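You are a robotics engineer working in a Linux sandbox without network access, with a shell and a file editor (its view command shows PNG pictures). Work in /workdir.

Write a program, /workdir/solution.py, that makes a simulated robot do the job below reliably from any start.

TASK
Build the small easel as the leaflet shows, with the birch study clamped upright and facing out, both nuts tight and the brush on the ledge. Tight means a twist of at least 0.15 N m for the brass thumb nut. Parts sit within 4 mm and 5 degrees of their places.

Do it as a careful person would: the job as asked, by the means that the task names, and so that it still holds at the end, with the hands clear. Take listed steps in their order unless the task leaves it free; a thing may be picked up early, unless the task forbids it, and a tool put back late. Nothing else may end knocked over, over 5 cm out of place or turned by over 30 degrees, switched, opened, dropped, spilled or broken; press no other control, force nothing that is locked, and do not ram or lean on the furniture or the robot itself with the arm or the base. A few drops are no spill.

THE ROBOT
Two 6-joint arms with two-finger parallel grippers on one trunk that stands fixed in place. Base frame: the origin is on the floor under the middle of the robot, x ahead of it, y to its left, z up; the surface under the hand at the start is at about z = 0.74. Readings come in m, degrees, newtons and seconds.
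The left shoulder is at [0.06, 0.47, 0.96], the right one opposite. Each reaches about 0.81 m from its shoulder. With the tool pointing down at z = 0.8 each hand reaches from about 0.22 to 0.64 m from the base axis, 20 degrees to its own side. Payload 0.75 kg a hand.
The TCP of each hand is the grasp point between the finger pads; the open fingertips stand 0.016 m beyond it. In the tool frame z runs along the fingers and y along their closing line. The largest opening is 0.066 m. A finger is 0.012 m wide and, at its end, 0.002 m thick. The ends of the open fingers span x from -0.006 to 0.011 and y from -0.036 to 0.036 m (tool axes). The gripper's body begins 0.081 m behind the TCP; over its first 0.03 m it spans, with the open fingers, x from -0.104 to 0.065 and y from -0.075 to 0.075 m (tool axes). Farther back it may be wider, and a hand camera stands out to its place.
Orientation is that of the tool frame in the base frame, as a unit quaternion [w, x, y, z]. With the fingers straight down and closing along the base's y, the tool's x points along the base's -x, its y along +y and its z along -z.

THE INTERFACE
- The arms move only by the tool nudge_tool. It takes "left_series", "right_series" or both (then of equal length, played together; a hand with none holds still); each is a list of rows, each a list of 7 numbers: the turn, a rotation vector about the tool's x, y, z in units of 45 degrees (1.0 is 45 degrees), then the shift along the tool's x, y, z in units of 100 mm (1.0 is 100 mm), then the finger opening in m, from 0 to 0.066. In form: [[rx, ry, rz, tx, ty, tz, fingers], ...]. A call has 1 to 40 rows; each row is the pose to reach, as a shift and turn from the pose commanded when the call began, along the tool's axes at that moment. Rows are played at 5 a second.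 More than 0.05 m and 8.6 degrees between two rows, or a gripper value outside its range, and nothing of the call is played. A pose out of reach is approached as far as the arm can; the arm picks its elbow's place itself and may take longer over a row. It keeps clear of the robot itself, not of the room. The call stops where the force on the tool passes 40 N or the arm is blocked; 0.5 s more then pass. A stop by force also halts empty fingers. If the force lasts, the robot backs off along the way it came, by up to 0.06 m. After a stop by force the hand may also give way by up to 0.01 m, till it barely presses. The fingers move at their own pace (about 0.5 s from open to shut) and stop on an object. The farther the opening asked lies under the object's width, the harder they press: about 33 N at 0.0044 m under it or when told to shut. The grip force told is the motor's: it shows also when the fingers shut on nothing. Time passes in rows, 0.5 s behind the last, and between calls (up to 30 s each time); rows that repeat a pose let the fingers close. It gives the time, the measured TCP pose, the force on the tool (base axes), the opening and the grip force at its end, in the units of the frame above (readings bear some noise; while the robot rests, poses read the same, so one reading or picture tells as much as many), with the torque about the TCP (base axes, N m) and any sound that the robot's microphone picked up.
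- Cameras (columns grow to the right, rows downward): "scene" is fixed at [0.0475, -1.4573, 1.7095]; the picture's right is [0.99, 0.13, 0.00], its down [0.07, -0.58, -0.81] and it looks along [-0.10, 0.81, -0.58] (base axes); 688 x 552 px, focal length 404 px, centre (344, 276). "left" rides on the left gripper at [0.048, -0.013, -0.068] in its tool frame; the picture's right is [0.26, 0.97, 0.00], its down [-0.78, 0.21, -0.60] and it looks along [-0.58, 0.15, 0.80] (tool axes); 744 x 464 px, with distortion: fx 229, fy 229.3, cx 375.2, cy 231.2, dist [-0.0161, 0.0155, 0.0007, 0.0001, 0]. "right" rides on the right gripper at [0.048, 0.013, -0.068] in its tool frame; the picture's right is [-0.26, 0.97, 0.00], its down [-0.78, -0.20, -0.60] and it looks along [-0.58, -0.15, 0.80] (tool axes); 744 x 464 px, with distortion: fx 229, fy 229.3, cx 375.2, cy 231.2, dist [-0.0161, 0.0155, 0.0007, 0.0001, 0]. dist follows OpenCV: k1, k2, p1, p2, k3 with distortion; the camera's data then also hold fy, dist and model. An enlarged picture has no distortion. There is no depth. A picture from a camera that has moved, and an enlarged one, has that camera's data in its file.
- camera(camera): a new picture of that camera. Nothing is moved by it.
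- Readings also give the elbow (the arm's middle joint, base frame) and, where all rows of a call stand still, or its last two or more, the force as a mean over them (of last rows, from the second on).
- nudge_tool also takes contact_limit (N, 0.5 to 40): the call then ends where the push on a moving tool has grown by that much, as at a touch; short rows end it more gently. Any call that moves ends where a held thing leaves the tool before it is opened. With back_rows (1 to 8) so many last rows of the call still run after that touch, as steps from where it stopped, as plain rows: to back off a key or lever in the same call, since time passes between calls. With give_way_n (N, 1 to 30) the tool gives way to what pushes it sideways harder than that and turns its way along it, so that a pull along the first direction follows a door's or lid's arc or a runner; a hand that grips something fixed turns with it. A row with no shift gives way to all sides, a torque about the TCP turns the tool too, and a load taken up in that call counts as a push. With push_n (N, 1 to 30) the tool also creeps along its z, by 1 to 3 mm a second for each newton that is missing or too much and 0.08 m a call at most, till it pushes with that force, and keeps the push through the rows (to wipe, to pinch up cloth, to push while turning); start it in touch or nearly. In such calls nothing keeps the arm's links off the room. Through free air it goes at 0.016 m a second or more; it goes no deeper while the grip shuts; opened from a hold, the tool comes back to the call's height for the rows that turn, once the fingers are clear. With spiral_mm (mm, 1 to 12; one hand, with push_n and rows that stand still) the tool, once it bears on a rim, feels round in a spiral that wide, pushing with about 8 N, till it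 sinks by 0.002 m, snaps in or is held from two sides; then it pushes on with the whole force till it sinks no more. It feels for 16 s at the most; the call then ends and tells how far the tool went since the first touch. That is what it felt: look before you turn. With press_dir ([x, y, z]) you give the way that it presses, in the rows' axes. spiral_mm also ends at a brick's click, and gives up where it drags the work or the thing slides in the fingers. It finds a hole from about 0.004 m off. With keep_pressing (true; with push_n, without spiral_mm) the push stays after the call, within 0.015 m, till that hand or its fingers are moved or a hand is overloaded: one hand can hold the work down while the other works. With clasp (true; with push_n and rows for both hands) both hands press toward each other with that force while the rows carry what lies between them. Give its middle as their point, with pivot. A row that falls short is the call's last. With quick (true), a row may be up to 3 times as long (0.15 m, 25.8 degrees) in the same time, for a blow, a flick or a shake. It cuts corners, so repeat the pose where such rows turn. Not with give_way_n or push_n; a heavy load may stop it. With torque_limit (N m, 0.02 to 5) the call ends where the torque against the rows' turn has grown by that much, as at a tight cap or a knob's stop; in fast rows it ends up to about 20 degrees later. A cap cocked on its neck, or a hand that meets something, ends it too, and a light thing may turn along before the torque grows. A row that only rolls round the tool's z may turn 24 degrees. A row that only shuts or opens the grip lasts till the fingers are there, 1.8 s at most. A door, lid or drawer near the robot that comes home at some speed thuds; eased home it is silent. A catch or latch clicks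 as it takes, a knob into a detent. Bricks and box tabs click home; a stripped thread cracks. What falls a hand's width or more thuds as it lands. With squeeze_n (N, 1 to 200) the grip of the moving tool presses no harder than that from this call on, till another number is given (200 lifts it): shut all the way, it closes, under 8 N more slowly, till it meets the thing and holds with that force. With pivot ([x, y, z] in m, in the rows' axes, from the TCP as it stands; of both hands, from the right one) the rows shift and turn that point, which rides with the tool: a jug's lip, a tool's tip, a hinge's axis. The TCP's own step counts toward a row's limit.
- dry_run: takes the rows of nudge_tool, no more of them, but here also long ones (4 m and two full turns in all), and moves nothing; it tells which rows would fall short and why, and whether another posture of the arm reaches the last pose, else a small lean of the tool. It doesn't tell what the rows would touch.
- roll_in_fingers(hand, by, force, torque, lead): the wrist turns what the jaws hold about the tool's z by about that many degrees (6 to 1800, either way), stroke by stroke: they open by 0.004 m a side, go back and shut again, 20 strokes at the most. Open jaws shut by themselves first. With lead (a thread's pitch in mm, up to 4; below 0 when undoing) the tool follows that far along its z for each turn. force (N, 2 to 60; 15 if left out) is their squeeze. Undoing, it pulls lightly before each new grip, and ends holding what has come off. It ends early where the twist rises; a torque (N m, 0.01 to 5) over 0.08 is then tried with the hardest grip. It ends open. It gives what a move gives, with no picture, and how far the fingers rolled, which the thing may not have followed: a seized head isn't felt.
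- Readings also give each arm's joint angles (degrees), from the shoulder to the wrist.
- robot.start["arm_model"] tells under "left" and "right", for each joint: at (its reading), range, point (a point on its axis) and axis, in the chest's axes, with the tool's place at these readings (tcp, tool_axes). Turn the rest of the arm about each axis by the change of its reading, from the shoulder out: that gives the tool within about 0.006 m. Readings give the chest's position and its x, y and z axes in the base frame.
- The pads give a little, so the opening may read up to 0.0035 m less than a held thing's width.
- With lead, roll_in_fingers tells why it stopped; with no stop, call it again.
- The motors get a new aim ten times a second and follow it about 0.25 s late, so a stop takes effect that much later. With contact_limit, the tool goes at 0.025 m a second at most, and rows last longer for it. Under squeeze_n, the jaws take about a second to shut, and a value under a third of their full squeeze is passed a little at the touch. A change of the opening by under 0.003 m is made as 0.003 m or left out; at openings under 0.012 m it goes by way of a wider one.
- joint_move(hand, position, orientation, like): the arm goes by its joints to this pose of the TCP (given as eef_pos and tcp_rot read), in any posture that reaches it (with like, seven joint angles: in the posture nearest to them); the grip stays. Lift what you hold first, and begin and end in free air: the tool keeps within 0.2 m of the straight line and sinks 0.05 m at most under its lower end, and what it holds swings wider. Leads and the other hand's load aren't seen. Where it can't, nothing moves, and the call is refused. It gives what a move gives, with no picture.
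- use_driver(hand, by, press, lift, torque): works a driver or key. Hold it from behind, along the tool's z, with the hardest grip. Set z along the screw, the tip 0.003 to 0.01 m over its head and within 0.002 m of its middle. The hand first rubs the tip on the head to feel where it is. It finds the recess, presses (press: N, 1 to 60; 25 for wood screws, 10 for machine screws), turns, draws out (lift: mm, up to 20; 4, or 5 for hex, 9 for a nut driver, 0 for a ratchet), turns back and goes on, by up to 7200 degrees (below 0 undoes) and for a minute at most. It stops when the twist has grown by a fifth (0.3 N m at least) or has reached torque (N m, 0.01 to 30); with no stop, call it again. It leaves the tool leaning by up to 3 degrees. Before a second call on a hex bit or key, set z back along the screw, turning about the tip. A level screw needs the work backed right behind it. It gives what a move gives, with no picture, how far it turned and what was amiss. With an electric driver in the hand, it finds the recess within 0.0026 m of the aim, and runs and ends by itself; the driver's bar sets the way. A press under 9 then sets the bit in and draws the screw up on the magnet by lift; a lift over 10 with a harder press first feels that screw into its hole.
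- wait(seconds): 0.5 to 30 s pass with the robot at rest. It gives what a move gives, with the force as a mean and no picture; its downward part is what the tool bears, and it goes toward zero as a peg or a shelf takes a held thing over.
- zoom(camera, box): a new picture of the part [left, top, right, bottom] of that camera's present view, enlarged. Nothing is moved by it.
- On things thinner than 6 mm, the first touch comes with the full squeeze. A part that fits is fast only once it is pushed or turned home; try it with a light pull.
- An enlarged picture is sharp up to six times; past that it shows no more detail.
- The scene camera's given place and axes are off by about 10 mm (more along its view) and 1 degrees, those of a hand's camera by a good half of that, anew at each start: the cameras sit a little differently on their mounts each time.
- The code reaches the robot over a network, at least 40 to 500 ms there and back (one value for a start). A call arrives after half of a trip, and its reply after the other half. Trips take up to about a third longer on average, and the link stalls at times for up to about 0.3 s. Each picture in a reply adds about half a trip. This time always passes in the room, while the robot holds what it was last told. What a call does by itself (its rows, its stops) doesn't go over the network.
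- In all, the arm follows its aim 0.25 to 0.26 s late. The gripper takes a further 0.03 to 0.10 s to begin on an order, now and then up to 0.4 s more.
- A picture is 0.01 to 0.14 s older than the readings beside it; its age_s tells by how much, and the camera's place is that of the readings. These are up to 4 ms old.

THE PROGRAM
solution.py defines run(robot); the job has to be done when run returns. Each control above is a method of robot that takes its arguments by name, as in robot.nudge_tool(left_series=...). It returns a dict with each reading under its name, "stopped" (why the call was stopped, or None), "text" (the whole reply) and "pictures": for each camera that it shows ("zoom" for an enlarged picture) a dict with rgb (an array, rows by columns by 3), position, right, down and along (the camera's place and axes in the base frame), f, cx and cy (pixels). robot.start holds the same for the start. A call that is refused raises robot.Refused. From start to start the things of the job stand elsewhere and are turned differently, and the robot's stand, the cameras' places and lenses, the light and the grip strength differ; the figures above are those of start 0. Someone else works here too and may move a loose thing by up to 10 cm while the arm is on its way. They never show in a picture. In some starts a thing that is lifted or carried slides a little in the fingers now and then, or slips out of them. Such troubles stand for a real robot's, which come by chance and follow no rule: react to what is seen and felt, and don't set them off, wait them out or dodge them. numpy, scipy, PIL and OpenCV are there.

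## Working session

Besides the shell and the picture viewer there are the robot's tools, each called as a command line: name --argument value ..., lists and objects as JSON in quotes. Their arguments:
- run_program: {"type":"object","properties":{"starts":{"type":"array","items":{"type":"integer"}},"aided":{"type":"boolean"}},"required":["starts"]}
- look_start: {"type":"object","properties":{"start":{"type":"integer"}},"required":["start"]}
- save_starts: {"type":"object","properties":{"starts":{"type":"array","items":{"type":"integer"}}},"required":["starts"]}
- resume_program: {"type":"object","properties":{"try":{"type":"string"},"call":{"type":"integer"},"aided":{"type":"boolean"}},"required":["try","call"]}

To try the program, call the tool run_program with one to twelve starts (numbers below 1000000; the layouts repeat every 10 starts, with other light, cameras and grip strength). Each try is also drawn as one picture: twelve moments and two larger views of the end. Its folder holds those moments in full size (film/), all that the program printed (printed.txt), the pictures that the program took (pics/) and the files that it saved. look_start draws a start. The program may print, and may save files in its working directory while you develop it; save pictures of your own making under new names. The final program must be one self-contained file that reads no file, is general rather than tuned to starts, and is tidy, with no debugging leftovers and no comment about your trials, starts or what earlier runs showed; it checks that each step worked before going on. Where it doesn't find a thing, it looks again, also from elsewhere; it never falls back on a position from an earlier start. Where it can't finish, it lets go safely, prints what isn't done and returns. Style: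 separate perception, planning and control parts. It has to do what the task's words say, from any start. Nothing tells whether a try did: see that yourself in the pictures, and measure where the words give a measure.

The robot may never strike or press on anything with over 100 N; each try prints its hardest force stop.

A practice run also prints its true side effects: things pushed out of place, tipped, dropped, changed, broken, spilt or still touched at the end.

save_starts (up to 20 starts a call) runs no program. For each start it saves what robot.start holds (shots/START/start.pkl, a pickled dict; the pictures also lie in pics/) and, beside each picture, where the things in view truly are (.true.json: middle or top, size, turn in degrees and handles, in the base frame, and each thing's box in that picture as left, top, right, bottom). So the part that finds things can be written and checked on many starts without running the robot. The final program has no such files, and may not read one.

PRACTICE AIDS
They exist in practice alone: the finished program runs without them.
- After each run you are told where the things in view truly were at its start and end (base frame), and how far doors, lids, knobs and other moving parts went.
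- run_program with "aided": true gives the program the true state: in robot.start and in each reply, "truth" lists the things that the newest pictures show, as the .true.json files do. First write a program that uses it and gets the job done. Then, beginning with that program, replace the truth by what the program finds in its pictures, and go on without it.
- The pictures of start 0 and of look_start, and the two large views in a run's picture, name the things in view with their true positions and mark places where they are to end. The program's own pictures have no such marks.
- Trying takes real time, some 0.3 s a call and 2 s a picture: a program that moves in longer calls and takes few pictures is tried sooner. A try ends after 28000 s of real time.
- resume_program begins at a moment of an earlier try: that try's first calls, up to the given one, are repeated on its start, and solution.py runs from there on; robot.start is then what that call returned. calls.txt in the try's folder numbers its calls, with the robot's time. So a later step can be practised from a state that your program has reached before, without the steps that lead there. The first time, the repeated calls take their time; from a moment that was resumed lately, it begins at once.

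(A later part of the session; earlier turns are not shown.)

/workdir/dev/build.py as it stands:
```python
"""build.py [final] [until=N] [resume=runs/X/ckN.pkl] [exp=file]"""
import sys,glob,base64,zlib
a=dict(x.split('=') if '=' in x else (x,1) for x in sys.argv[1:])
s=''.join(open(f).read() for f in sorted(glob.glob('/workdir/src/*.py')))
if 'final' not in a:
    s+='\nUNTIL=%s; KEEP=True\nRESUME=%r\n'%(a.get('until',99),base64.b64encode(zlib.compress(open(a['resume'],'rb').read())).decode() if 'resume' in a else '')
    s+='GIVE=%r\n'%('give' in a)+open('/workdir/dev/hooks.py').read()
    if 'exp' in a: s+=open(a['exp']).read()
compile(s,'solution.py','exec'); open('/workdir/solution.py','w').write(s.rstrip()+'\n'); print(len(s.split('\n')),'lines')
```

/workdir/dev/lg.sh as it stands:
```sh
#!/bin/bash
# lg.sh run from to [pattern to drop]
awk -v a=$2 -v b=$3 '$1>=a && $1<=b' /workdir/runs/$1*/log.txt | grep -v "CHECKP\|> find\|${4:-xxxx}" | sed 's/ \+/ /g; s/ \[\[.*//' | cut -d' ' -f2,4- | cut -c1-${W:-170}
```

```bash
cd /workdir && W=140 dev/lg.sh 043_start140 186 200 "move\|= \|grip" | head -20; echo; W=140 dev/lg.sh 043_start148 70 104 "move\|= \|grip\|see" | head -30; echo;  W=140 dev/lg.sh 043_start148 495 552 "move\|= \|grip\|see" | head -44
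```

```text
187 see 187 left base 0.55/219 ledge 0.69/114
188 see 188 right base 0.92/436 ledge 0.75/702
188 STEP 6
188 PLAN mast [left,pinch[ 0. 0. 125.] z[1. 0. 0.] y[0. 1. 0.],hand over 0.7] [-29. 34. 79. -62. 93. 123.]
188 > reach_for left mast pinch[ 0. 0. 125.] z[1. 0. 0.] y[0. 1. 0.]
191 see 191 left base 0.88/97 BAD-mast 0.00/199/s0.00
191 > visit mast
191 > watch left [0.5 0.2 0.8] [mast]
193 see 193 left base 0.98/70 BAD-mast 0.00/491/s0.00
193 > watch right [0.5 0.2 0.8] [mast]
195 see 195 right BAD-mast 0.17/344/s0.01
195 TROUBLE the mast is not where it was
196 see 196 left base 0.88/325
200 see 199 right base 0.93/153 board 0.89/216 clamp 0.90/60 nut 1 0.64/14 study 0.88/192 BAD-brush 0.60/24 rail 0.92/90 nut 2 0.79/17
200 see 200 right mast 1.00/204
200 PLAN mast [left,pinch[ 0. 0. 125.] z[1. 0. 0.] y[-0. -1. 0.],hand over 0.9] [ -32. 38. 70. -110. 73. -29.]
200 > reach_for left mast pinch[ 0. 0. 125.] z[1. 0. 0.] y[-0. -1. 0.]

76 * upright 1 offs [ 0.2 -1.1 36.6] turn [-0.1 -0.3 -0.2] doubt 0.79 pinch [ 2. 0. 125.2] z [57.3 -0.6 0.2]
76 > lower 0.0220
79 * upright 1 offs [ 0.5 -1.4 28.6] turn [-0.5 -0.6 -0.3] doubt 1.05 pinch [ 2.5 0. 127.1] z [57.3 -0.5 0.4]
79 > lower 0.0220
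82 * upright 1 offs [ 1.6 -1.4 29.1] turn [-0.1 -0.8 -0.1] doubt 1.07 pinch [ 2.3 0. 126.6] z [57.3 -0.5 0.3]
83 > watch right [0.5 0.1 0.8] [upright 1,base]
86 * upright 1 offs [ 0.5 -0.8 45.9] turn [-0.5 0.3 0.5] doubt 0.71 pinch [ 2.6 0.1 126.4] z [57.3 -0.7 0.8]
86 > line_up 0.0350
92 * upright 1 offs [ 0.4 0.2 35.7] turn [-0.2 -0.1 0.1] doubt 0.63 pinch [ 2.6 0.1 126.4] z [57.3 -0.8 0.8]
92 > lower 0.0220
95 * upright 1 offs [ 0.7 -0. 27. ] turn [ 0.3 -0.7 0. ] doubt 0.69 pinch [ 2.7 0.1 126.4] z [57.3 -0.9 1. ]
95 > lower 0.0220
98 * upright 1 offs [ 0.3 0.5 26.3] turn [ 0.2 -0.3 0.2] doubt 0.68 pinch [ 2.6 0.1 126.4] z [57.3 -1. 1.3]
99 > watch right [0.5 0.1 0.8] [upright 1,base]
102 * upright 1 offs [ 1.8 -0.5 44.7] turn [-0.4 -0.6 -0.4] doubt 1.31 pinch [ 2.3 0. 126.2] z [57.3 -0.7 1.1]
102 TROUBLE the upright 1 does not go down

495 * rail offs [ 0.8 1. 23.8 0.2 0.9 26.3] turn [-1. 0.6 0.1] doubt 0.93 pinch [ 0.2 24.1 8.3] z [ 0.2 -56. -12.1]
496 > watch left [ 0.5 -0. 1. ] [rail,mast,upright 1,upright 2]
499 * rail offs [ 0.6 -1.3 55.8 0.7 -1.3 56.4] turn [-0.2 -0.3 1. ] doubt 0.50 pinch [ 0.4 24. 8.3] z [ 0.2 -56. -12.3]
499 > line_up 0.0500
504 * rail offs [-0.6 -0.1 50.2 -0.4 -0.1 50.1] turn [ 0.1 -0.2 1.1] doubt 0.41 pinch [ 0.4 24. 8.3] z [ 0.2 -56. -12.2]
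504 > lower 0.0370
507 * rail offs [ 1.1 0.9 35.3 -1.8 1. 34.4] turn [ 0.4 -0.3 0.9] doubt 1.03 pinch [ 0.5 24.4 9.3] z [ 0.4 -56. -12.1]
507 > line_up 0.0310
510 * rail offs [ 0.2 0.3 32. 0.2 0.3 31.9] turn [ 0. 0.2 -0.2] doubt 0.93 pinch [ 0.6 24.1 8.8] z [ 0.5 -56. -12. ]
510 > watch left [ 0.5 -0. 1. ] [rail,mast,upright 1,upright 2]
514 * rail offs [ 0.4 -0.6 30.8 1.4 -0.6 31. ] turn [-0.1 -0.1 -0.5] doubt 0.69 pinch [ 0.5 24.1 8.4] z [ 0.3 -56. -12.2]
518 * rail offs [ 0.6 0.1 31.3 0.7 0.1 31.4] turn [-0. -0.1 -0.1] doubt 0.66 pinch [ 0.5 24.1 8.4] z [ 0.3 -56. -12.2]
518 > lower 0.0180
521 * rail offs [ 0.6 0.1 20. 1.8 -0. 26.1] turn [-2.5 0.2 -0.5] doubt 0.99 pinch [ 0.4 24.1 8.3] z [ 0.3 -55.6 -14. ]
521 > lower 0.0180
524 * rail offs [ 1.2 0.4 20.8 1.7 0.3 26.3] turn [-2.3 -0. -0.2] doubt 1.13 pinch [ 0.5 24.1 8. ] z [ 0.3 -55.2 -15.3]
525 > watch left [ 0.5 -0. 1. ] [rail,mast,upright 1,upright 2]
528 * rail offs [-0.3 -0.3 63.6 -0.1 -0.3 65. ] turn [-0.6 0.2 0.8] doubt 0.41 pinch [ 0.6 24.1 8. ] z [ 0.4 -55.2 -15.5]
528 > line_up 0.0500
531 * rail offs [ 0.4 0.1 48.3 -0. 0.1 48.2] turn [0. 0.2 1. ] doubt 0.35 pinch [ 0.5 24. 8.1] z [ 0.3 -55.1 -15.6]
531 > lower 0.0370
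534 * rail offs [ 0.5 0.5 35.9 0.6 0.5 35.7] turn [0. 0.1 0.7] doubt 0.52 pinch [ 0.5 24. 8.2] z [ 0.3 -55.1 -15.6]
534 > line_up 0.0310
540 * rail offs [-0. -0.3 32.7 0.2 -0.3 32.8] turn [-0. -0.1 -0.2] doubt 0.79 pinch [ 0.5 24. 8.2] z [ 0.3 -55.1 -15.7]
540 > lower 0.0180
543 * rail offs [ 0.6 0.9 20.1 0.7 0.8 26.7] turn [-2.7 -0.1 -0.1] doubt 0.98 pinch [ 0.2 24. 8. ] z [ 0.1 -54.5 -17.6]
543 > lower 0.0180
546 * rail offs [ 0.3 1.2 24.5 0.3 1.1 26.7] turn [-0.9 0.6 -0.1] doubt 1.07 pinch [ 0.2 24. 7.9] z [ 0.1 -54.4 -18. ]
547 > watch left [ 0.5 -0. 1. ] [rail,mast,upright 1,upright 2]
550 * rail offs [ 2.5 0. 57.6 3. 0. 57.9] turn [-0.1 -0.2 0.1] doubt 0.45 pinch [ 0.2 24.1 8. ] z [ -0. -54.5 -17.7]
550 TROUBLE the rail does not go down
```

```bash
cd /workdir && python dev/build.py give && python dev/lint.py; df -h . | tail -1
```

```text
3064 lines
lines 2940 longest 145
/dev/vda        252G   26G   56G  32% /
```

run_program --starts '[160,161,162,163,164,165,166,167,168,169,175,176]'

```text
start 160: the program ran to its end; ended at 1555 s after 915 calls; force stops 0; side effects: none; picture: runs/046_start160/film.png
truly, at the start (base frame, m): easel upright middle [0.475, 0.051, 0.759], turned -92.0 degrees; easel upright middle [0.485, 0.109, 0.759], turned -88.0 degrees; easel mast middle [0.465, 0.157, 0.759], turned -89.0 degrees; easel ledge middle [0.463, -0.33, 0.761], turned -179.0 degrees; birch study middle [0.625, -0.375, 0.813], turned -90.0 degrees; easel clamp block middle [0.565, -0.442, 0.763], turned 113.0 degrees; easel head rail middle [0.46, 0.212, 0.758], turned -1.0 degrees; sable brush middle [0.345, -0.12, 0.765], turned -112.0 degrees; brass thumb nut middle [0.629, 0.217, 0.759], turned -128.0 degrees; brass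 thumb nut middle [0.621, 0.068, 0.759], turned -179.0 degrees; easel base middle [0.507, -0.12, 0.774], turned -90.0 degrees; easel work board middle [0.49, -0.12, 0.759], turned -90.0 degrees; folded painting t-shirt middle [0.47, 0.415, 0.771], turned -89.0 degrees; folded painting t-shirt middle [0.48, 0.419, 0.75], turned -91.0 degrees
truly, at the end (base frame, m): easel upright middle [0.501, -0.051, 0.878], turned -91.0 degrees; easel upright middle [0.499, -0.19, 0.878], turned 89.0 degrees; easel mast middle [0.502, -0.12, 0.887], turned -91.0 degrees; easel ledge middle [0.47, -0.12, 0.807], turned -91.0 degrees; birch study middle [0.483, -0.119, 0.872], turned -90.0 degrees; easel clamp block middle [0.512, -0.121, 0.934], turned 89.0 degrees; easel head rail middle [0.522, -0.119, 0.972], turned 89.0 degrees; sable brush middle [0.455, -0.117, 0.819], turned 0.0 degrees; brass thumb nut middle [0.522, -0.19, 0.987], turned 180.0 degrees; brass thumb nut middle [0.524, -0.051, 0.987], turned -83.0 degrees; folded painting t-shirt middle [0.47, 0.415, 0.771], turned -89.0 degrees; folded painting t-shirt middle [0.48, 0.419, 0.75], turned -91.0 degrees
calls 915 clock 1555.3 real 2359 cpu 87

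start 161: the program ran to its end; ended at 1820 s after 932 calls; force stops 0; side effects: none; picture: runs/046_start161/film.png
truly, at the start (base frame, m): easel upright middle [0.425, 0.101, 0.759], turned -92.0 degrees; easel upright middle [0.435, 0.159, 0.759], turned -88.0 degrees; easel mast middle [0.415, 0.207, 0.759], turned -89.0 degrees; easel ledge middle [0.444, -0.265, 0.761], turned -177.0 degrees; birch study middle [0.575, -0.325, 0.813], turned -90.0 degrees; easel clamp block middle [0.432, -0.358, 0.763], turned 95.0 degrees; easel head rail middle [0.376, 0.279, 0.758], turned -6.0 degrees; sable brush middle [0.295, -0.07, 0.765], turned -110.0 degrees; brass thumb nut middle [0.602, 0.033, 0.759], turned -106.0 degrees; brass thumb nut middle [0.625, 0.13, 0.752], turned -89.0 degrees; easel base middle [0.457, -0.07, 0.774], turned -90.0 degrees; easel work board middle [0.44, -0.07, 0.759], turned -90.0 degrees; folded painting t-shirt middle [0.42, 0.465, 0.771], turned -89.0 degrees; folded painting t-shirt middle [0.43, 0.469, 0.75], turned -91.0 degrees
truly, at the end (base frame, m): easel upright middle [0.453, -0.003, 0.878], turned -91.0 degrees; easel upright middle [0.451, -0.141, 0.878], turned 89.0 degrees; easel mast middle [0.454, -0.072, 0.887], turned -91.0 degrees; easel ledge middle [0.422, -0.072, 0.807], turned -91.0 degrees; birch study middle [0.436, -0.071, 0.871], turned -91.0 degrees; easel clamp block middle [0.464, -0.072, 0.934], turned -91.0 degrees; easel head rail middle [0.473, -0.072, 0.972], turned 89.0 degrees; sable brush middle [0.407, -0.072, 0.819], turned -1.0 degrees; brass thumb nut middle [0.476, -0.003, 0.987], turned -123.0 degrees; brass thumb nut middle [0.475, -0.141, 0.987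], turned 8.0 degrees; folded painting t-shirt middle [0.42, 0.465, 0.771], turned -89.0 degrees; folded painting t-shirt middle [0.43, 0.469, 0.75], turned -91.0 degrees; blue ringed brush middle [0.62, -0.512, 0.761], turned -90.0 degrees; red ringed brush middle [0.62, -0.544, 0.761], turned -90.0 degrees
Trying again: the rail is not where it was
Trying again: the rail does not sit in its place
calls 932 clock 1819.8 real 2659 cpu 108

start 162: the program ran to its end; ended at 1545 s after 856 calls; force stops 0; side effects: none; picture: runs/046_start162/film.png
truly, at the start (base frame, m): easel upright middle [0.475, 0.101, 0.759], turned -92.0 degrees; easel upright middle [0.485, 0.159, 0.759], turned -88.0 degrees; easel mast middle [0.465, 0.207, 0.759], turned -89.0 degrees; easel ledge middle [0.352, -0.338, 0.761], turned -102.0 degrees; birch study middle [0.625, -0.325, 0.813], turned -90.0 degrees; easel clamp block middle [0.493, -0.419, 0.763], turned -13.0 degrees; easel head rail middle [0.46, 0.262, 0.758], turned -1.0 degrees; sable brush middle [0.345, -0.07, 0.765], turned -94.0 degrees; brass thumb nut middle [0.372, 0.046, 0.759], turned -84.0 degrees; brass thumb nut middle [0.673, 0.243, 0.752], turned 85.0 degrees; easel base middle [0.507, -0.07, 0.774], turned -90.0 degrees; easel work board middle [0.49, -0.07, 0.759], turned -90.0 degrees; folded painting t-shirt middle [0.47, 0.465, 0.771], turned -89.0 degrees; folded painting t-shirt middle [0.48, 0.469, 0.75], turned -91.0 degrees
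truly, at the end (base frame, m): easel upright middle [0.499, -0.14, 0.878], turned 89.0 degrees; easel upright middle [0.5, -0.001, 0.878], turned -91.0 degrees; easel mast middle [0.502, -0.071, 0.887], turned -90.0 degrees; easel ledge middle [0.47, -0.07, 0.807], turned -90.0 degrees; birch study middle [0.484, -0.071, 0.871], turned -90.0 degrees; easel clamp block middle [0.512, -0.07, 0.934], turned 90.0 degrees; easel head rail middle [0.52, -0.072, 0.972], turned 90.0 degrees; sable brush middle [0.455, -0.07, 0.819], turned 180.0 degrees; brass thumb nut middle [0.523, -0.14, 0.987], turned -73.0 degrees; brass thumb nut middle [0.524, -0.001, 0.987], turned -5.0 degrees; folded painting t-shirt middle [0.47, 0.465, 0.771], turned -89.0 degrees; folded painting t-shirt middle [0.48, 0.469, 0.75], turned -91.0 degrees
Trying again: the ledge is not where it was
Trying again: the left arm cannot reach that far
calls 856 clock 1544.9 real 2398 cpu 139

start 163: the program ran to its end; ended at 1660 s after 926 calls; force stops 0; side effects: none; picture: runs/046_start163/film.png
truly, at the start (base frame, m): easel upright middle [0.475, 0.151, 0.759], turned -92.0 degrees; easel upright middle [0.485, 0.209, 0.759], turned -88.0 degrees; easel mast middle [0.465, 0.257, 0.759], turned -89.0 degrees; easel ledge middle [0.407, -0.23, 0.761], turned -21.0 degrees; birch study middle [0.625, -0.275, 0.813], turned -90.0 degrees; easel clamp block middle [0.384, -0.393, 0.759], turned -35.0 degrees; easel head rail middle [0.46, 0.312, 0.758], turned -1.0 degrees; sable brush middle [0.345, -0.02, 0.765], turned -107.0 degrees; brass thumb nut middle [0.656, 0.227, 0.759], turned -164.0 degrees; brass thumb nut middle [0.655, 0.118, 0.759], turned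 71.0 degrees; easel base middle [0.507, -0.02, 0.774], turned -90.0 degrees; easel work board middle [0.49, -0.02, 0.759], turned -90.0 degrees; folded painting t-shirt middle [0.47, 0.515, 0.771], turned -89.0 degrees; folded painting t-shirt middle [0.48, 0.519, 0.75], turned -91.0 degrees
truly, at the end (base frame, m): easel upright middle [0.5, -0.089, 0.878], turned 90.0 degrees; easel upright middle [0.501, 0.05, 0.878], turned -91.0 degrees; easel mast middle [0.503, -0.02, 0.887], turned -90.0 degrees; easel ledge middle [0.471, -0.02, 0.807], turned -90.0 degrees; birch study middle [0.485, -0.022, 0.871], turned -90.0 degrees; easel clamp block middle [0.513, -0.02, 0.934], turned 90.0 degrees; easel head rail middle [0.521, -0.021, 0.972], turned 89.0 degrees; sable brush middle [0.456, -0.02, 0.819], turned 0.0 degrees; brass thumb nut middle [0.524, -0.089, 0.987], turned 145.0 degrees; brass thumb nut middle [0.525, 0.05, 0.987], turned 114.0 degrees; folded painting t-shirt middle [0.47, 0.515, 0.771], turned -89.0 degrees; folded painting t-shirt middle [0.48, 0.519, 0.75], turned -91.0 degrees
Trying again: the nut 1 did not come up
calls 926 clock 1660.1 real 2502 cpu 108

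start 164: the program ran to its end; ended at 1629 s after 956 calls; force stops 0; side effects: none; picture: runs/046_start164/film.png
truly, at the start (base frame, m): easel upright middle [0.475, 0.151, 0.759], turned -92.0 degrees; easel upright middle [0.485, 0.209, 0.759], turned -88.0 degrees; easel mast middle [0.465, 0.257, 0.759], turned -89.0 degrees; easel ledge middle [0.337, -0.31, 0.761], turned -93.0 degrees; birch study middle [0.625, -0.275, 0.813], turned -90.0 degrees; easel clamp block middle [0.572, -0.311, 0.763], turned 15.0 degrees; easel head rail middle [0.443, 0.327, 0.758], turned 178.0 degrees; sable brush middle [0.345, -0.02, 0.765], turned -106.0 degrees; brass thumb nut middle [0.634, 0.204, 0.759], turned -67.0 degrees; brass thumb nut middle [0.661, 0.132, 0.759], turned 148.0 degrees; easel base middle [0.507, -0.02, 0.774], turned -90.0 degrees; easel work board middle [0.49, -0.02, 0.759], turned -90.0 degrees; folded painting t-shirt middle [0.47, 0.515, 0.771], turned -89.0 degrees; folded painting t-shirt middle [0.48, 0.519, 0.75], turned -91.0 degrees
truly, at the end (base frame, m): easel upright middle [0.497, -0.089, 0.878], turned 88.0 degrees; easel upright middle [0.502, 0.049, 0.878], turned -92.0 degrees; easel mast middle [0.502, -0.02, 0.887], turned -92.0 degrees; easel ledge middle [0.47, -0.019, 0.807], turned -92.0 degrees; birch study middle [0.484, -0.02, 0.871], turned -92.0 degrees; easel clamp block middle [0.512, -0.02, 0.934], turned -92.0 degrees; easel head rail middle [0.521, -0.02, 0.972], turned -92.0 degrees; sable brush middle [0.455, -0.018, 0.819], turned -2.0 degrees; brass thumb nut middle [0.525, 0.048, 0.987], turned -164.0 degrees; brass thumb nut middle [0.521, -0.089, 0.987], turned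 89.0 degrees; folded painting t-shirt middle [0.47, 0.515, 0.771], turned -89.0 degrees; folded painting t-shirt middle [0.48, 0.519, 0.75], turned -91.0 degrees
Trying again: the nut 2 is not where it was
calls 956 clock 1629.1 real 2533 cpu 91

start 165: the program ran to its end; ended at 1597 s after 844 calls; force stops 0; side effects: none; picture: runs/046_start165/film.png
truly, at the start (base frame, m): easel upright middle [0.425, 0.051, 0.759], turned -92.0 degrees; easel upright middle [0.435, 0.109, 0.759], turned -88.0 degrees; easel mast middle [0.415, 0.157, 0.759], turned -89.0 degrees; easel ledge middle [0.405, -0.334, 0.761], turned 1.0 degrees; birch study middle [0.575, -0.375, 0.813], turned -90.0 degrees; easel clamp block middle [0.339, -0.421, 0.763], turned 13.0 degrees; easel head rail middle [0.476, 0.202, 0.758], turned 178.0 degrees; sable brush middle [0.295, -0.12, 0.765], turned -104.0 degrees; brass thumb nut middle [0.582, 0.014, 0.759], turned 165.0 degrees; brass thumb nut middle [0.325, 0.214, 0.759], turned 86.0 degrees; easel base middle [0.457, -0.12, 0.774], turned -90.0 degrees; easel work board middle [0.44, -0.12, 0.759], turned -90.0 degrees; folded painting t-shirt middle [0.42, 0.415, 0.771], turned -89.0 degrees; folded painting t-shirt middle [0.43, 0.419, 0.75], turned -91.0 degrees
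truly, at the end (base frame, m): easel upright middle [0.445, -0.192, 0.878], turned -92.0 degrees; easel upright middle [0.449, -0.053, 0.878], turned -92.0 degrees; easel mast middle [0.449, -0.123, 0.887], turned 88.0 degrees; easel ledge middle [0.418, -0.122, 0.807], turned -92.0 degrees; birch study middle [0.431, -0.122, 0.871], turned -92.0 degrees; easel clamp block middle [0.46, -0.123, 0.934], turned 88.0 degrees; easel head rail middle [0.468, -0.123, 0.972], turned -92.0 degrees; sable brush middle [0.403, -0.121, 0.819], turned -2.0 degrees; brass thumb nut middle [0.472, -0.054, 0.987], turned -57.0 degrees; brass thumb nut middle [0.469, -0.193, 0.987], turned 105.0 degrees; folded painting t-shirt middle [0.42, 0.415, 0.771], turned -89.0 degrees; folded painting t-shirt middle [0.43, 0.419, 0.75], turned -91.0 degrees; easel base middle [0.454, -0.123, 0.774], turned -92.0 degrees
Trying again: the fingers did not close on the rail
Trying again: the rail is not where it was
calls 844 clock 1597.2 real 2395 cpu 96

start 166: the program ran to its end; ended at 1923 s after 1149 calls; force stops 0; side effects: none; picture: runs/046_start166/film.png
truly, at the start (base frame, m): easel upright middle [0.525, 0.151, 0.759], turned -92.0 degrees; easel upright middle [0.535, 0.209, 0.759], turned -88.0 degrees; easel mast middle [0.515, 0.257, 0.759], turned -89.0 degrees; easel ledge middle [0.523, -0.238, 0.761], turned 158.0 degrees; birch study middle [0.675, -0.275, 0.813], turned -90.0 degrees; easel clamp block middle [0.443, -0.383, 0.759], turned -15.0 degrees; easel head rail middle [0.569, 0.347, 0.758], turned 177.0 degrees; sable brush middle [0.395, -0.02, 0.765], turned -105.0 degrees; brass thumb nut middle [0.697, 0.331, 0.759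], turned -173.0 degrees; brass thumb nut middle [0.416, 0.34, 0.759], turned 169.0 degrees; folded painting t-shirt middle [0.52, 0.515, 0.771], turned -89.0 degrees; folded painting t-shirt middle [0.53, 0.519, 0.75], turned -91.0 degrees; easel base middle [0.557, -0.02, 0.774], turned -90.0 degrees; easel work board middle [0.54, -0.02, 0.759], turned -90.0 degrees
truly, at the end (base frame, m): easel upright middle [0.549, -0.091, 0.878], turned -90.0 degrees; easel upright middle [0.55, 0.048, 0.878], turned -91.0 degrees; easel mast middle [0.552, -0.022, 0.887], turned -90.0 degrees; easel ledge middle [0.52, -0.021, 0.807], turned -90.0 degrees; birch study middle [0.534, -0.022, 0.871], turned -90.0 degrees; easel clamp block middle [0.562, -0.022, 0.934], turned -90.0 degrees; easel head rail middle [0.57, -0.022, 0.972], turned -91.0 degrees; sable brush middle [0.505, -0.022, 0.819], turned 0.0 degrees; brass thumb nut middle [0.574, 0.048, 0.987], turned -32.0 degrees; brass thumb nut middle [0.573, -0.091, 0.987], turned 42.0 degrees; folded painting t-shirt middle [0.52, 0.515, 0.771], turned -89.0 degrees; folded painting t-shirt middle [0.53, 0.519, 0.75], turned -91.0 degrees
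Trying again: the ledge did not come up
Trying again: the clamp does not go down
Trying again: the clamp does not go down
calls 1149 clock 1922.6 real 2904 cpu 133

start 167: the program ran to its end; ended at 1665 s after 856 calls; force stops 0; side effects: none; picture: runs/046_start167/film.png
truly, at the start (base frame, m): easel upright middle [0.425, 0.101, 0.759], turned -92.0 degrees; easel upright middle [0.435, 0.159, 0.759], turned -88.0 degrees; easel mast middle [0.415, 0.207, 0.759], turned -89.0 degrees; easel ledge middle [0.405, -0.284, 0.761], turned 1.0 degrees; birch study middle [0.575, -0.325, 0.813], turned -90.0 degrees; easel clamp block middle [0.347, -0.451, 0.761], turned 67.0 degrees; easel head rail middle [0.41, 0.262, 0.758], turned -1.0 degrees; sable brush middle [0.295, -0.07, 0.765], turned -107.0 degrees; brass thumb nut middle [0.607, 0.179, 0.759], turned 5.0 degrees; brass thumb nut middle [0.627, -0.096, 0.752], turned -88.0 degrees; easel base middle [0.458, -0.07, 0.774], turned -90.0 degrees; easel work board middle [0.44, -0.07, 0.759], turned -90.0 degrees; folded painting t-shirt middle [0.42, 0.465, 0.771], turned -89.0 degrees; folded painting t-shirt middle [0.43, 0.47, 0.75], turned -91.0 degrees
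truly, at the end (base frame, m): easel upright middle [0.45, -0.002, 0.878], turned -91.0 degrees; easel upright middle [0.447, -0.142, 0.878], turned 89.0 degrees; easel mast middle [0.451, -0.073, 0.887], turned 89.0 degrees; easel ledge middle [0.419, -0.072, 0.807], turned -91.0 degrees; birch study middle [0.433, -0.071, 0.871], turned -91.0 degrees; easel clamp block middle [0.461, -0.074, 0.934], turned -91.0 degrees; easel head rail middle [0.47, -0.074, 0.972], turned 89.0 degrees; sable brush middle [0.404, -0.073, 0.819], turned -1.0 degrees; brass thumb nut middle [0.474, -0.003, 0.987], turned 38.0 degrees; brass thumb nut middle [0.471, -0.142, 0.987], turned -107.0 degrees; folded painting t-shirt middle [0.42, 0.465, 0.771], turned -89.0 degrees; folded painting t-shirt middle [0.43, 0.47, 0.75], turned -91.0 degrees; blue ringed brush middle [0.62, -0.512, 0.761], turned -90.0 degrees; red ringed brush middle [0.62, -0.543, 0.761], turned -90.0 degrees
Trying again: the ledge is not where it was
Trying again: the left arm was stopped on its way
calls 856 clock 1665.3 real 2473 cpu 97

start 168: the program ran to its end; ended at 1760 s after 953 calls; force stops 0; side effects: none; picture: runs/046_start168/film.png
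truly, at the start (base frame, m): easel upright middle [0.475, 0.151, 0.759], turned -92.0 degrees; easel upright middle [0.485, 0.209, 0.759], turned -88.0 degrees; easel mast middle [0.465, 0.257, 0.759], turned -89.0 degrees; easel ledge middle [0.405, -0.228, 0.761], turned -17.0 degrees; birch study middle [0.625, -0.275, 0.813], turned -90.0 degrees; easel clamp block middle [0.519, -0.344, 0.763], turned 127.0 degrees; easel head rail middle [0.45, 0.332, 0.758], turned -162.0 degrees; sable brush middle [0.345, -0.02, 0.765], turned -107.0 degrees; brass thumb nut middle [0.659, 0.143, 0.759], turned 126.0 degrees; brass thumb nut middle [0.569, 0.324, 0.759], turned -157.0 degrees; easel base middle [0.507, -0.02, 0.774], turned -90.0 degrees; easel work board middle [0.49, -0.02, 0.759], turned -90.0 degrees; folded painting t-shirt middle [0.47, 0.515, 0.771], turned -89.0 degrees; folded painting t-shirt middle [0.48, 0.519, 0.75], turned -91.0 degrees
truly, at the end (base frame, m): easel upright middle [0.499, -0.092, 0.878], turned 90.0 degrees; easel upright middle [0.5, 0.046, 0.878], turned -90.0 degrees; easel mast middle [0.502, -0.023, 0.887], turned -90.0 degrees; easel ledge middle [0.47, -0.023, 0.807], turned -90.0 degrees; birch study middle [0.484, -0.023, 0.871], turned -90.0 degrees; easel clamp block middle [0.512, -0.023, 0.934], turned -90.0 degrees; easel head rail middle [0.521, -0.023, 0.972], turned 90.0 degrees; sable brush middle [0.455, -0.025, 0.819], turned 180.0 degrees; brass thumb nut middle [0.524, 0.046, 0.987], turned -92.0 degrees; brass thumb nut middle [0.523, -0.092, 0.987], turned -55.0 degrees; folded painting t-shirt middle [0.47, 0.515, 0.771], turned -89.0 degrees; folded painting t-shirt middle [0.48, 0.519,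 0.75], turned -91.0 degrees
Trying again: the mast is not where it was
Trying again: the nut 1 did not come up
calls 953 clock 1760.2 real 2618 cpu 106

start 169: the program ran to its end; ended at 1494 s after 856 calls; force stops 0; side effects: none; picture: runs/046_start169/film.png
truly, at the start (base frame, m): easel upright middle [0.425, 0.101, 0.759], turned -92.0 degrees; easel upright middle [0.435, 0.159, 0.759], turned -88.0 degrees; easel mast middle [0.415, 0.207, 0.759], turned -89.0 degrees; easel ledge middle [0.412, -0.246, 0.761], turned -7.0 degrees; birch study middle [0.575, -0.325, 0.813], turned -90.0 degrees; easel clamp block middle [0.311, -0.389, 0.763], turned 147.0 degrees; easel head rail middle [0.41, 0.262, 0.758], turned -1.0 degrees; sable brush middle [0.295, -0.07, 0.765], turned -110.0 degrees; brass thumb nut middle [0.609, 0.08, 0.759], turned 64.0 degrees; brass thumb nut middle [0.582, -0.095, 0.759], turned 54.0 degrees; easel base middle [0.458, -0.07, 0.774], turned -90.0 degrees; easel work board middle [0.44, -0.07, 0.759], turned -90.0 degrees; folded painting t-shirt middle [0.42, 0.465, 0.771], turned -89.0 degrees; folded painting t-shirt middle [0.43, 0.47, 0.75], turned -91.0 degrees
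truly, at the end (base frame, m): easel upright middle [0.448, -0.141, 0.878], turned 89.0 degrees; easel upright middle [0.449, -0.002, 0.878], turned -91.0 degrees; easel mast middle [0.45, -0.071, 0.887], turned 89.0 degrees; easel ledge middle [0.419, -0.071, 0.807], turned -91.0 degrees; birch study middle [0.432, -0.071, 0.872], turned -91.0 degrees; easel clamp block middle [0.461, -0.071, 0.934], turned -91.0 degrees; easel head rail middle [0.47, -0.071, 0.972], turned 89.0 degrees; sable brush middle [0.404, -0.072, 0.819], turned -1.0 degrees; brass thumb nut middle [0.471, -0.14, 0.987], turned 54.0 degrees; brass thumb nut middle [0.473, -0.002, 0.987], turned -175.0 degrees; folded painting t-shirt middle [0.42, 0.465, 0.771], turned -89.0 degrees; folded painting t-shirt middle [0.43, 0.47, 0.75], turned -91.0 degrees
calls 856 clock 1493.6 real 2396 cpu 113

start 175: the program ran to its end; ended at 1590 s after 802 calls; force stops 0; side effects: none; picture: runs/046_start175/film.png
truly, at the start (base frame, m): easel upright middle [0.425, 0.051, 0.759], turned -92.0 degrees; easel upright middle [0.435, 0.109, 0.759], turned -88.0 degrees; easel mast middle [0.415, 0.157, 0.759], turned -89.0 degrees; easel ledge middle [0.405, -0.334, 0.761], turned 1.0 degrees; birch study middle [0.575, -0.375, 0.813], turned -90.0 degrees; easel clamp block middle [0.339, -0.421, 0.763], turned 13.0 degrees; easel head rail middle [0.476, 0.202, 0.758], turned 178.0 degrees; sable brush middle [0.295, -0.12, 0.765], turned -104.0 degrees; brass thumb nut middle [0.582, 0.014, 0.759], turned 165.0 degrees; brass thumb nut middle [0.325, 0.214, 0.759], turned 86.0 degrees; easel base middle [0.457, -0.12, 0.774], turned -90.0 degrees; easel work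 board middle [0.44, -0.12, 0.759], turned -90.0 degrees
truly, at the end (base frame, m): easel upright middle [0.447, -0.192, 0.878], turned 89.0 degrees; easel upright middle [0.448, -0.053, 0.878], turned -91.0 degrees; easel mast middle [0.45, -0.122, 0.887], turned 89.0 degrees; easel ledge middle [0.418, -0.122, 0.807], turned -91.0 degrees; birch study middle [0.432, -0.122, 0.871], turned -91.0 degrees; easel clamp block middle [0.46, -0.122, 0.934], turned 89.0 degrees; easel head rail middle [0.469, -0.122, 0.972], turned -91.0 degrees; sable brush middle [0.403, -0.12, 0.819], turned -1.0 degrees; brass thumb nut middle [0.472, -0.053, 0.987], turned -74.0 degrees; brass thumb nut middle [0.471, -0.191, 0.987], turned 117.0 degrees; folded painting t-shirt middle [0.42, 0.415, 0.771], turned -89.0 degrees; folded painting t-shirt middle [0.43, 0.419, 0.75], turned -91.0 degrees; easel base middle [0.454, -0.122, 0.774], turned -91.0 degrees
calls 802 clock 1589.9 real 2358 cpu 85

start 176: the program ran to its end; ended at 2116 s after 1158 calls; force stops 0; side effects: none; picture: runs/046_start176/film.png
truly, at the start (base frame, m): easel upright middle [0.525, 0.151, 0.759], turned -92.0 degrees; easel upright middle [0.535, 0.209, 0.759], turned -88.0 degrees; easel mast middle [0.515, 0.257, 0.759], turned -89.0 degrees; easel ledge middle [0.523, -0.238, 0.761], turned 158.0 degrees; birch study middle [0.675, -0.275, 0.813], turned -90.0 degrees; easel clamp block middle [0.443, -0.383, 0.759], turned -15.0 degrees; easel head rail middle [0.569, 0.347, 0.758], turned 178.0 degrees; sable brush middle [0.395, -0.02, 0.765], turned -105.0 degrees; brass thumb nut middle [0.697, 0.331, 0.759], turned -173.0 degrees; brass thumb nut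 middle [0.416, 0.34, 0.759], turned 169.0 degrees; easel base middle [0.558, -0.02, 0.774], turned -90.0 degrees; easel work board middle [0.54, -0.02, 0.759], turned -90.0 degrees
truly, at the end (base frame, m): easel upright middle [0.549, 0.049, 0.878], turned -90.0 degrees; easel upright middle [0.549, -0.09, 0.878], turned 90.0 degrees; easel mast middle [0.551, -0.02, 0.887], turned 90.0 degrees; easel ledge middle [0.52, -0.021, 0.807], turned -90.0 degrees; birch study middle [0.533, -0.021, 0.871], turned -90.0 degrees; easel clamp block middle [0.562, -0.02, 0.934], turned -90.0 degrees; easel head rail middle [0.57, -0.021, 0.972], turned 90.0 degrees; sable brush middle [0.505, -0.02, 0.819], turned 0.0 degrees; brass thumb nut middle [0.573, -0.09, 0.987], turned 150.0 degrees; brass thumb nut middle [0.573, 0.049, 0.987], turned -147.0 degrees; folded painting t-shirt middle [0.52, 0.516, 0.771], turned -89.0 degrees; folded painting t-shirt middle [0.53, 0.52, 0.75], turned -91.0 degrees
Trying again: the clamp does not go down
Trying again: the clamp does not go down
Trying again: the clamp does not go down
calls 1158 clock 2116.2 real 3071 cpu 121
```

```bash
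cd /workdir; cat src/ob_screwing.py; W=150 dev/lg.sh 046_start160 560 800 "move\|= \|see\|grip\|visit\|watch" | grep -i "twist\|torque\|tight\|height" | head -24
```

```text
# ============================================================================
# CONTROL 5: turning a nut down on its stud
# ============================================================================

PITCH, STROKE = 0.001, 250
RESISTING, FIRM, TIGHT = 0.07, 0.17, 0.21


class Screwing:
    """Turns a nut that sits on its stud, stroke by stroke from straight above, till the wrist feels that it is tight."""

    def __init__(self, handling, name):
        self.handling, self.tracker, self.name = handling, handling.tracker, name
        self.post = handling.planner.posts(name, self.tracker.local[name])[0]
        self.arm = min(handling.arms.values(), key=lambda arm: (arm.fingers > 0, strain(arm.solve(self.rolls())).min()))
        self.side, self.idle, self.small_steps, self.firm_steps = self.arm.side, [0.06], 0, 0

    def axis(self):
        """A pose at the foot of the nut, with its z along the stud."""
        return pose(self.tracker.place(self.post), self.tracker.place(self.name)[:3, 3])

    def turned(self, tool, angles, lead=0.0):
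        axis = self.axis()
        return np.array([axis @ rz(-angle) @ shift(z=-lead * angle / 360) @ inv(axis) @ tool for angle in angles])

    def rolls(self):
        """The tool's poses all round the nut."""
        return self.turned(self.axis() @ shift(z=0.007) @ ry(180) @ shift(*-NUT_PINCH), np.arange(0, 360, 3))

    def first_tool(self):
        """The one in which a stroke begins."""
        tools = self.rolls()
        return tools[np.nan_to_num(np.abs(self.arm.solve(tools)[:, 5] + STROKE / 2), nan=np.inf).argmin()]

    def roll(self):
        return self.tracker.angles(self.side)[5]

    def height(self):
        return self.tracker.belief("rail", self.name)[0][2, 3] - shape_of("rail").size[2]

    def twist(self):
        """The torque of the wrist on the nut."""
        return -read_pose(self.arm.reply, self.side)[:3, 2] @ self.arm.reply[self.side + "_wrist_torque"]

    def sweep(self, tools, **options):
        path = self.arm.solve(tools)
        if not np.isfinite(path).all():
            raise Trouble(f"the {self.side} arm cannot turn the {self.name}")
        return self.arm.follow(path, FAST, free=False, **options)

    def stroke(self):
        """Turns the gripped nut as far as the wrist goes, in small steps where it resists. Tells whether it is tight.
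        A weak grip slips round the nut before the twist is that high, so a firm twist that comes again and again also counts."""
        first, width = self.arm.tool(), self.tracker.opening[self.side]
        ahead = np.arange(3, STROKE / 2 - self.roll(), 3)
        way = 3 * np.logical_and.accumulate(np.isfinite(self.arm.solve(self.turned(first, ahead).reshape(-1, 4, 4))[:, 0])).sum()
        turned = twist = 0
        while turned < way - 3 and self.tracker.opening[self.side] > width - 0.0018:
            step, limit = (3, {}) if self.small_steps else ((way - turned) / np.ceil((way - turned) / 90), {"torque_limit": 0.12})
            roll, angles = self.roll(), turned + np.linspace(0, step, 2 + int(step / 5))
            free = self.sweep(self.turned(first, angles, PITCH), force=-2 * self.axis()[:3, 2], **limit)
            turned += step if free else max(0, self.roll() - roll)
            before, twist = twist, self.twist() - np.median(self.idle)
            self.firm_steps += twist > FIRM
            if twist > TIGHT + 0.06 or before + twist > 2 * TIGHT or self.firm_steps > 4:
                return True
            self.small_steps = max(self.small_steps - 1, 4 * (not free or twist > RESISTING), 15 * (twist > FIRM))
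            self.idle += [self.twist()] * (not self.small_steps and not self.firm_steps)
        self.tracker.local[self.name] = self.tracker.local[self.name] @ shift(z=-PITCH * turned / 360)
        return False

    def inspect(self):
        eyes = self.handling.eyes
        if self.name not in eyes.look(self.side, ["rail", self.post, self.name], eyes.whole(self.name, 0.02), [self.post, self.name]):
            raise Trouble(f"the {self.name} is not seen on its stud")

    def regrip(self):
        """Opens the fingers, turns them back, and shuts them on the nut again."""
        arm = self.arm
        if self.tracker.opening[self.side] < NUT_WIDTH - 0.005:
            raise Trouble(f"the fingers have slid off the {self.name}")
        arm.relax()
        arm.grip(NUT_WIDTH + 0.012)
        self.sweep(self.turned(self.first_tool(), np.linspace(self.roll() + STROKE / 2, 0, 50)))
        self.inspect()
        if arm.settle(self.first_tool(), 0.0012) > 0.003 or abs(arm.grip(0) - NUT_WIDTH) > 0.002:
            raise Trouble(f"the fingers did not close on the {self.name}")

    def run(self):
        self.handling.make_way(self.side, self.rolls()[::10])
        if self.arm.fingers > 0:
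            self.handling.close_on(self.side, self.name, Grasps([inv(self.tracker.place(self.name)) @ self.first_tool()], [NUT_WIDTH], [0]))
        for _ in range(18):
            if self.stroke():
                self.handling.let_go(self.side)
                self.tracker.loosen(self.name, spread((0.3, 0.3, 1.5), 0.3))
                self.inspect()
                if self.height() < 0.0036:
                    return
                break
            self.regrip()
        raise Trouble(f"the {self.name} does not go down its thread")


563 * twist -0.042 idle 0.065 roll -124 small 0
564 * nut height 4.58 [-1.5 0.9 7.7]
568 * twist 0.012 idle 0.065 roll -42 small 0
569 * twist 0.062 idle 0.060 roll 40 small 0
570 * twist 0.055 idle 0.061 roll 122 small 0
574 * twist -0.041 idle 0.060 roll -124 small 0
575 * nut height 4.05 [-1.2 -0.2 9.1]
579 * twist 0.043 idle 0.060 roll -42 small 0
580 * twist 0.041 idle 0.058 roll 40 small 0
581 * twist 0.073 idle 0.055 roll 122 small 0
585 * twist -0.009 idle 0.058 roll -124 small 0
586 * nut height 3.51 [-0.7 0.5 8.6]
589 * twist 0.024 idle 0.058 roll -42 small 0
590 * twist 0.051 idle 0.055 roll 40 small 0
591 * twist 0.097 idle 0.053 roll 122 small 0
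595 * twist -0.056 idle 0.055 roll -124 small 0
596 * nut height 2.95 [-0.9 1. 9.1]
600 * twist 0.075 idle 0.055 roll -41 small 0
601 * twist 0.041 idle 0.058 roll 41 small 0
602 * twist 0.061 idle 0.055 roll 124 small 0
606 * twist -0.024 idle 0.058 roll -124 small 0
607 * nut height 2.39 [-0.6 2.4 8.9]
613 * twist 0.051 idle 0.058 roll -42 small 0
614 * twist 0.031 idle 0.055 roll 40 small 0
```

```bash
cd /workdir && for r in 046_start166 046_start176; do awk '/STEP 10/{on=1} /STEP 11/{on=0} on' runs/$r/log.txt | grep "PLAN\|TROUBLE\|\* clamp\|> lower" | sed 's/ \+/ /g; s/ pinch \[.*//' | cut -d' ' -f2,4- | cut -c1-130 | awk '/> lower/{l=$NF; next} /\* clamp/{ if(l!=""){print "   ",l,$0; l=""}; next} {print}' | head -48; echo; done
```

```text
313 PLAN clamp [right,pinch[0. 0. 9.] z[ 0. 0. -1.] y[ 0. -1. 0.],hand over 5.2] [ 27. 27. 69. 33. 79. 136.]
323 PLAN clamp [right,pinch[ 0.3 -0. 8.2] z[-0. 0. -1.] y[-0. -1. -0.],hand over 5.2] [ 43. 12. 84. 44. 43. 104.]
341 PLAN clamp [left,pinch[-0. 0.1 8.5] z[-0. -1. 0.] y[-1. 0. -0.],seat 4.2] [ -29. 62. 51. -102. 63. -75.]
    0.0735 353 * clamp offs [ 0.3 0.3 76.1] turn [-0.1 -0.3 0.1] doubt 0.50
    0.0735 356 * clamp offs [ 0.3 -0.2 72.9] turn [-0.1 -0.2 -0.1] doubt 0.50
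    0.0480 359 * clamp offs [ 0.4 -0.2 42.6] turn [-0.2 0.6 0.1] doubt 0.40
    0.0225 362 * clamp offs [ 0.3 0.2 24.7] turn [ 0. -0.4 -0.1] doubt 0.38
    -0.0030 365 * clamp offs [-0.1 -0.2 15.8] turn [-1.9 -0.2 0.1] doubt 0.40
    -0.0030 368 * clamp offs [-0.1 -0.2 16.1] turn [-2. -0.4 0.2] doubt 0.40
    0.0735 379 * clamp offs [ 0.1 0.3 73.2] turn [-0.2 0.4 0.1] doubt 0.91
    0.0480 382 * clamp offs [ 0.1 -0.5 49.3] turn [-0.3 0.1 0.2] doubt 0.39
    0.0225 385 * clamp offs [-0.1 -0.2 24.2] turn [-0.4 0. 0.1] doubt 0.45
    -0.0030 388 * clamp offs [-0. 0.1 15.9] turn [-1.8 -0.1 0.1] doubt 0.54
    -0.0030 391 * clamp offs [ 0.1 0. 16.3] turn [-1.9 -0.7 0. ] doubt 0.57
    0.0735 402 * clamp offs [ 0.5 0.5 73.9] turn [0.4 0.1 0.2] doubt 0.91
    0.0480 405 * clamp offs [ 0.6 0.1 46. ] turn [-0. 0.2 0.2] doubt 0.51
    0.0225 408 * clamp offs [ 0.1 -0.3 24.1] turn [-0.1 -0.1 0.2] doubt 0.61
    -0.0030 411 * clamp offs [ 0. 0.3 16. ] turn [-1.7 -0.3 0.4] doubt 0.71
    -0.0030 414 * clamp offs [-0.2 -0.2 16.3] turn [-2. -0.4 0.2] doubt 0.74
419 TROUBLE the clamp does not go down
422 PLAN clamp [left,pinch[-0. -0.1 8.6] z[-0. -1. 0.] y[-1. 0. -0.],seat 5.0] [ -29. 62. 51. -102. 63. -75.]
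    0.0735 432 * clamp offs [ 0.1 -0.2 73.5] turn [-0.3 -0. 0. ] doubt 0.58
    0.0480 435 * clamp offs [ 0.4 -0.3 46.6] turn [-0.4 0.1 -0.1] doubt 0.55
    0.0225 438 * clamp offs [-0.2 0.3 22.7] turn [ 0.6 -0. 0.2] doubt 0.44
    -0.0030 441 * clamp offs [-0.2 0.1 15.7] turn [-1.5 -0.4 -0. ] doubt 0.46
    -0.0030 444 * clamp offs [-0. 0. 16.3] turn [-2. -0.4 0.3] doubt 0.46
    0.0735 456 * clamp offs [ 0. -0.3 73.4] turn [-0.2 0.3 -0. ] doubt 0.87
    0.0480 459 * clamp offs [-0.1 0. 49.6] turn [-0.3 0.2 0. ] doubt 0.37
    0.0225 462 * clamp offs [ 0.1 -0.3 24.3] turn [-0. 0.1 -0.2] doubt 0.43
    -0.0030 465 * clamp offs [ 0.3 0.2 15.7] turn [-1.8 -0.2 0.2] doubt 0.50
    -0.0030 468 * clamp offs [ 0.1 0.3 15.8] turn [-1.9 -0.5 0.3] doubt 0.52
    0.0735 478 * clamp offs [-0.6 0.2 75.8] turn [-0.6 -0.1 -0.2] doubt 0.85
    0.0480 481 * clamp offs [-0.2 -0. 48.8] turn [ 0.4 -0.2 0. ] doubt 0.58
    0.0225 484 * clamp offs [-0.3 0.1 24.6] turn [-0.1 -0. -0. ] doubt 0.61
    -0.0030 487 * clamp offs [ 0.3 0. 15.7] turn [-1.8 -0.5 0.3] doubt 0.69
    -0.0030 490 * clamp offs [-0.2 -0.4 15.7] turn [-1.9 -0.7 0.1] doubt 0.70
495 TROUBLE the clamp does not go down
498 PLAN clamp [left,pinch[0. 0. 8.7] z[ 0. -1. 0.] y[-1. -0. -0.],hand over 0.8] [-30. 33. 63. -92. 61. -5.]
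513 PLAN clamp [right,pinch[ 0.6 -0.1 8.8] z[-0. -0. -1.] y[ 0. -1. 0.],hand over 7.2] [ 66. 43. 49. -38. 53. -67.]
527 PLAN clamp [left,pinch[-0.1 0.2 10.1] z[-0. -1. -0.] y[-1. 0. -0.],seat 6.2] [ -29. 61. 51. -102. 63. -75.]
    0.0735 537 * clamp offs [-0.7 -0.3 74.1] turn [-0. 0.3 -0.1] doubt 0.60
    0.0480 540 * clamp offs [-0.1 -0. 47.5] turn [0.2 0.1 0.2] doubt 0.46
    0.0225 543 * clamp offs [ 0.1 -0.3 21.6] turn [0.1 0.2 0.6] doubt 0.46
    -0.0030 546 * clamp offs [-0.6 0.3 0. ] turn [-0.2 0.5 0.1] doubt 0.46

288 PLAN clamp [right,pinch[0. 0. 9.] z[ 0. 0. -1.] y[0. 1. 0.],hand over 4.7] [ 43. 31. 48. 29. 83. -26.]
298 PLAN clamp [right,pinch[0.3 0.1 9.1] z[-0. -0. -1.] y[-0. 1. -0.],hand over 4.7] [ 38. 8. 111. 50. 30. 122.]
314 PLAN clamp [left,pinch[0.1 0.5 8.9] z[-0. 1. 0.] y[ 1. 0. -0.],seat 3.9] [ -30. 61. 51. -102. 63. -75.]
    0.0735 326 * clamp offs [ 0.4 0.7 74.6] turn [ 0. -0.3 -0.1] doubt 0.91
    0.0480 329 * clamp offs [ 0.4 -0.3 46.5] turn [ 0.1 -0.6 -0. ] doubt 0.45
    0.0225 332 * clamp offs [ 0.5 0.1 22.4] turn [-0.1 0. 0.1] doubt 0.53
    -0.0030 335 * clamp offs [ 0.1 0.5 16.4] turn [2.1 0.2 0.1] doubt 0.62
    -0.0030 338 * clamp offs [ 0.2 1.1 15.8] turn [1.8 0.8 0.3] doubt 0.71
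    0.0735 348 * clamp offs [-0.1 -0.4 73.5] turn [ 0.6 -0.4 -0.5] doubt 0.68
    0.0480 351 * clamp offs [-0.1 -0.1 49.6] turn [0.4 0. 0.1] doubt 0.56
    0.0225 354 * clamp offs [ 0.1 -0.1 22. ] turn [-0.2 -0.2 0.3] doubt 0.48
    -0.0030 357 * clamp offs [-0.2 -0.5 16.3] turn [1.8 0.2 0.1] doubt 0.53
    -0.0030 360 * clamp offs [-1.1 -0.9 16.8] turn [ 2.4 0.1 -0.4] doubt 0.87
    0.0735 370 * clamp offs [ 0. 0.5 75.2] turn [ 0.5 -0. 0.2] doubt 0.45
    0.0480 373 * clamp offs [-0.3 -0.7 47.8] turn [ 0.6 -0.2 0. ] doubt 0.32
    0.0225 376 * clamp offs [ 0.2 -0.3 22.1] turn [-0.1 -0.2 0.2] doubt 0.33
    -0.0030 379 * clamp offs [-0. -0.1 16. ] turn [ 2.2 -0.3 0.2] doubt 0.33
    -0.0030 382 * clamp offs [-0. -0. 15.3] turn [1.7 0.3 0.1] doubt 0.33
386 TROUBLE the clamp does not go down
389 PLAN clamp [left,pinch[-0. 0.6 9.1] z[0. 1. 0.] y[ 1. -0. 0.],seat 5.0] [ -30. 61. 51. -102. 63. -75.]
    0.0735 403 * clamp offs [ 0.1 0.7 72.9] turn [-0.3 -0.7 0. ] doubt 0.92
    0.0480 406 * clamp offs [ 0.3 -1.1 46.8] turn [-0.2 0.1 0.1] doubt 0.73
    0.0225 409 * clamp offs [ 0.3 0.4 22.5] turn [ 0.1 -0.2 0.3] doubt 0.65
    -0.0030 412 * clamp offs [-0. 0.3 15.5] turn [1.6 0.1 0.2] doubt 0.88
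    -0.0030 415 * clamp offs [-0. 0.2 16. ] turn [ 1.9 0.1 -0.1] doubt 0.95
    0.0735 426 * clamp offs [ 0.1 -0.4 74.1] turn [-0.3 -0.3 -0. ] doubt 0.49
    0.0480 429 * clamp offs [-0. -0.4 47.1] turn [ 0. -0.6 -0.2] doubt 0.40
    0.0225 432 * clamp offs [ 0.5 0.3 22.1] turn [ 0.2 -0.6 0.2] doubt 0.37
    -0.0030 435 * clamp offs [ 0. -0. 15.8] turn [ 2.1 -0. 0. ] doubt 0.38
    -0.0030 438 * clamp offs [-0.7 -0.2 15.5] turn [ 1.9 0.7 -0.1] doubt 0.77
    0.0735 449 * clamp offs [ 0.5 0.1 72.5] turn [ 0. -0.3 0.1] doubt 0.73
    0.0480 452 * clamp offs [ 0.4 0.4 46.7] turn [ 0.1 -0.7 0.4] doubt 0.34
    0.0225 455 * clamp offs [ 0.3 -0.1 23. ] turn [-0.1 -0.2 0.3] doubt 0.37
    -0.0030 458 * clamp offs [ 0.1 0.3 15.6] turn [ 2. -0. 0.4] doubt 0.40
    -0.0030 461 * clamp offs [ 0.1 0.3 15.8] turn [ 2.1 0.5 -0.1] doubt 0.42
465 TROUBLE the clamp does not go down
468 PLAN clamp [left,pinch[-0. 0.6 9.1] z[-0. 1. 0.] y[1. 0. 0.],hand over 0.9] [-37. 35. 50. -51. 68. -68.]
484 PLAN clamp [right,pinch[0.4 0. 8.9] z[ 0. 0. -1.] y[ 0. -1. -0.],hand over 7.1] [ 51. 12. 75. -32. 56. 58.]
498 PLAN clamp [left,pinch[0.1 0.2 9.4] z[0. 1. 0.] y[ 1. -0. -0.],seat 6.2] [ -30. 61. 51. -102. 63. -75.]
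    0.0735 511 * clamp offs [-0.4 -0.3 73. ] turn [ 0. -0.2 -0. ] doubt 0.48
    0.0480 514 * clamp offs [ 0.1 -0.1 49.5] turn [ 0.3 -0.1 0.2] doubt 0.40
    0.0225 517 * clamp offs [ 0.3 0.2 23.3] turn [ 0.1 -0.3 0.5] doubt 0.36
    -0.0030 520 * clamp offs [-0.2 0.1 14.8] turn [ 1.9 0.1 -0. ] doubt 0.38
    -0.0030 523 * clamp offs [ 0.1 0.1 14.8] turn [1.9 0.3 0.3] doubt 0.38
    0.0735 533 * clamp offs [-0.5 0.4 74. ] turn [ 0.3 -0.3 0.1] doubt 0.65
    0.0480 536 * clamp offs [ 0.2 -0.5 48.9] turn [0.3 0.1 0.1] doubt 0.40
    0.0225 539 * clamp offs [ 0.1 -0.1 23.3] turn [ 0.1 -0.1 0.1] doubt 0.43
    -0.0030 542 * clamp offs [ 0. 0.2 14.7] turn [1.7 0.3 0.1] doubt 0.45
```

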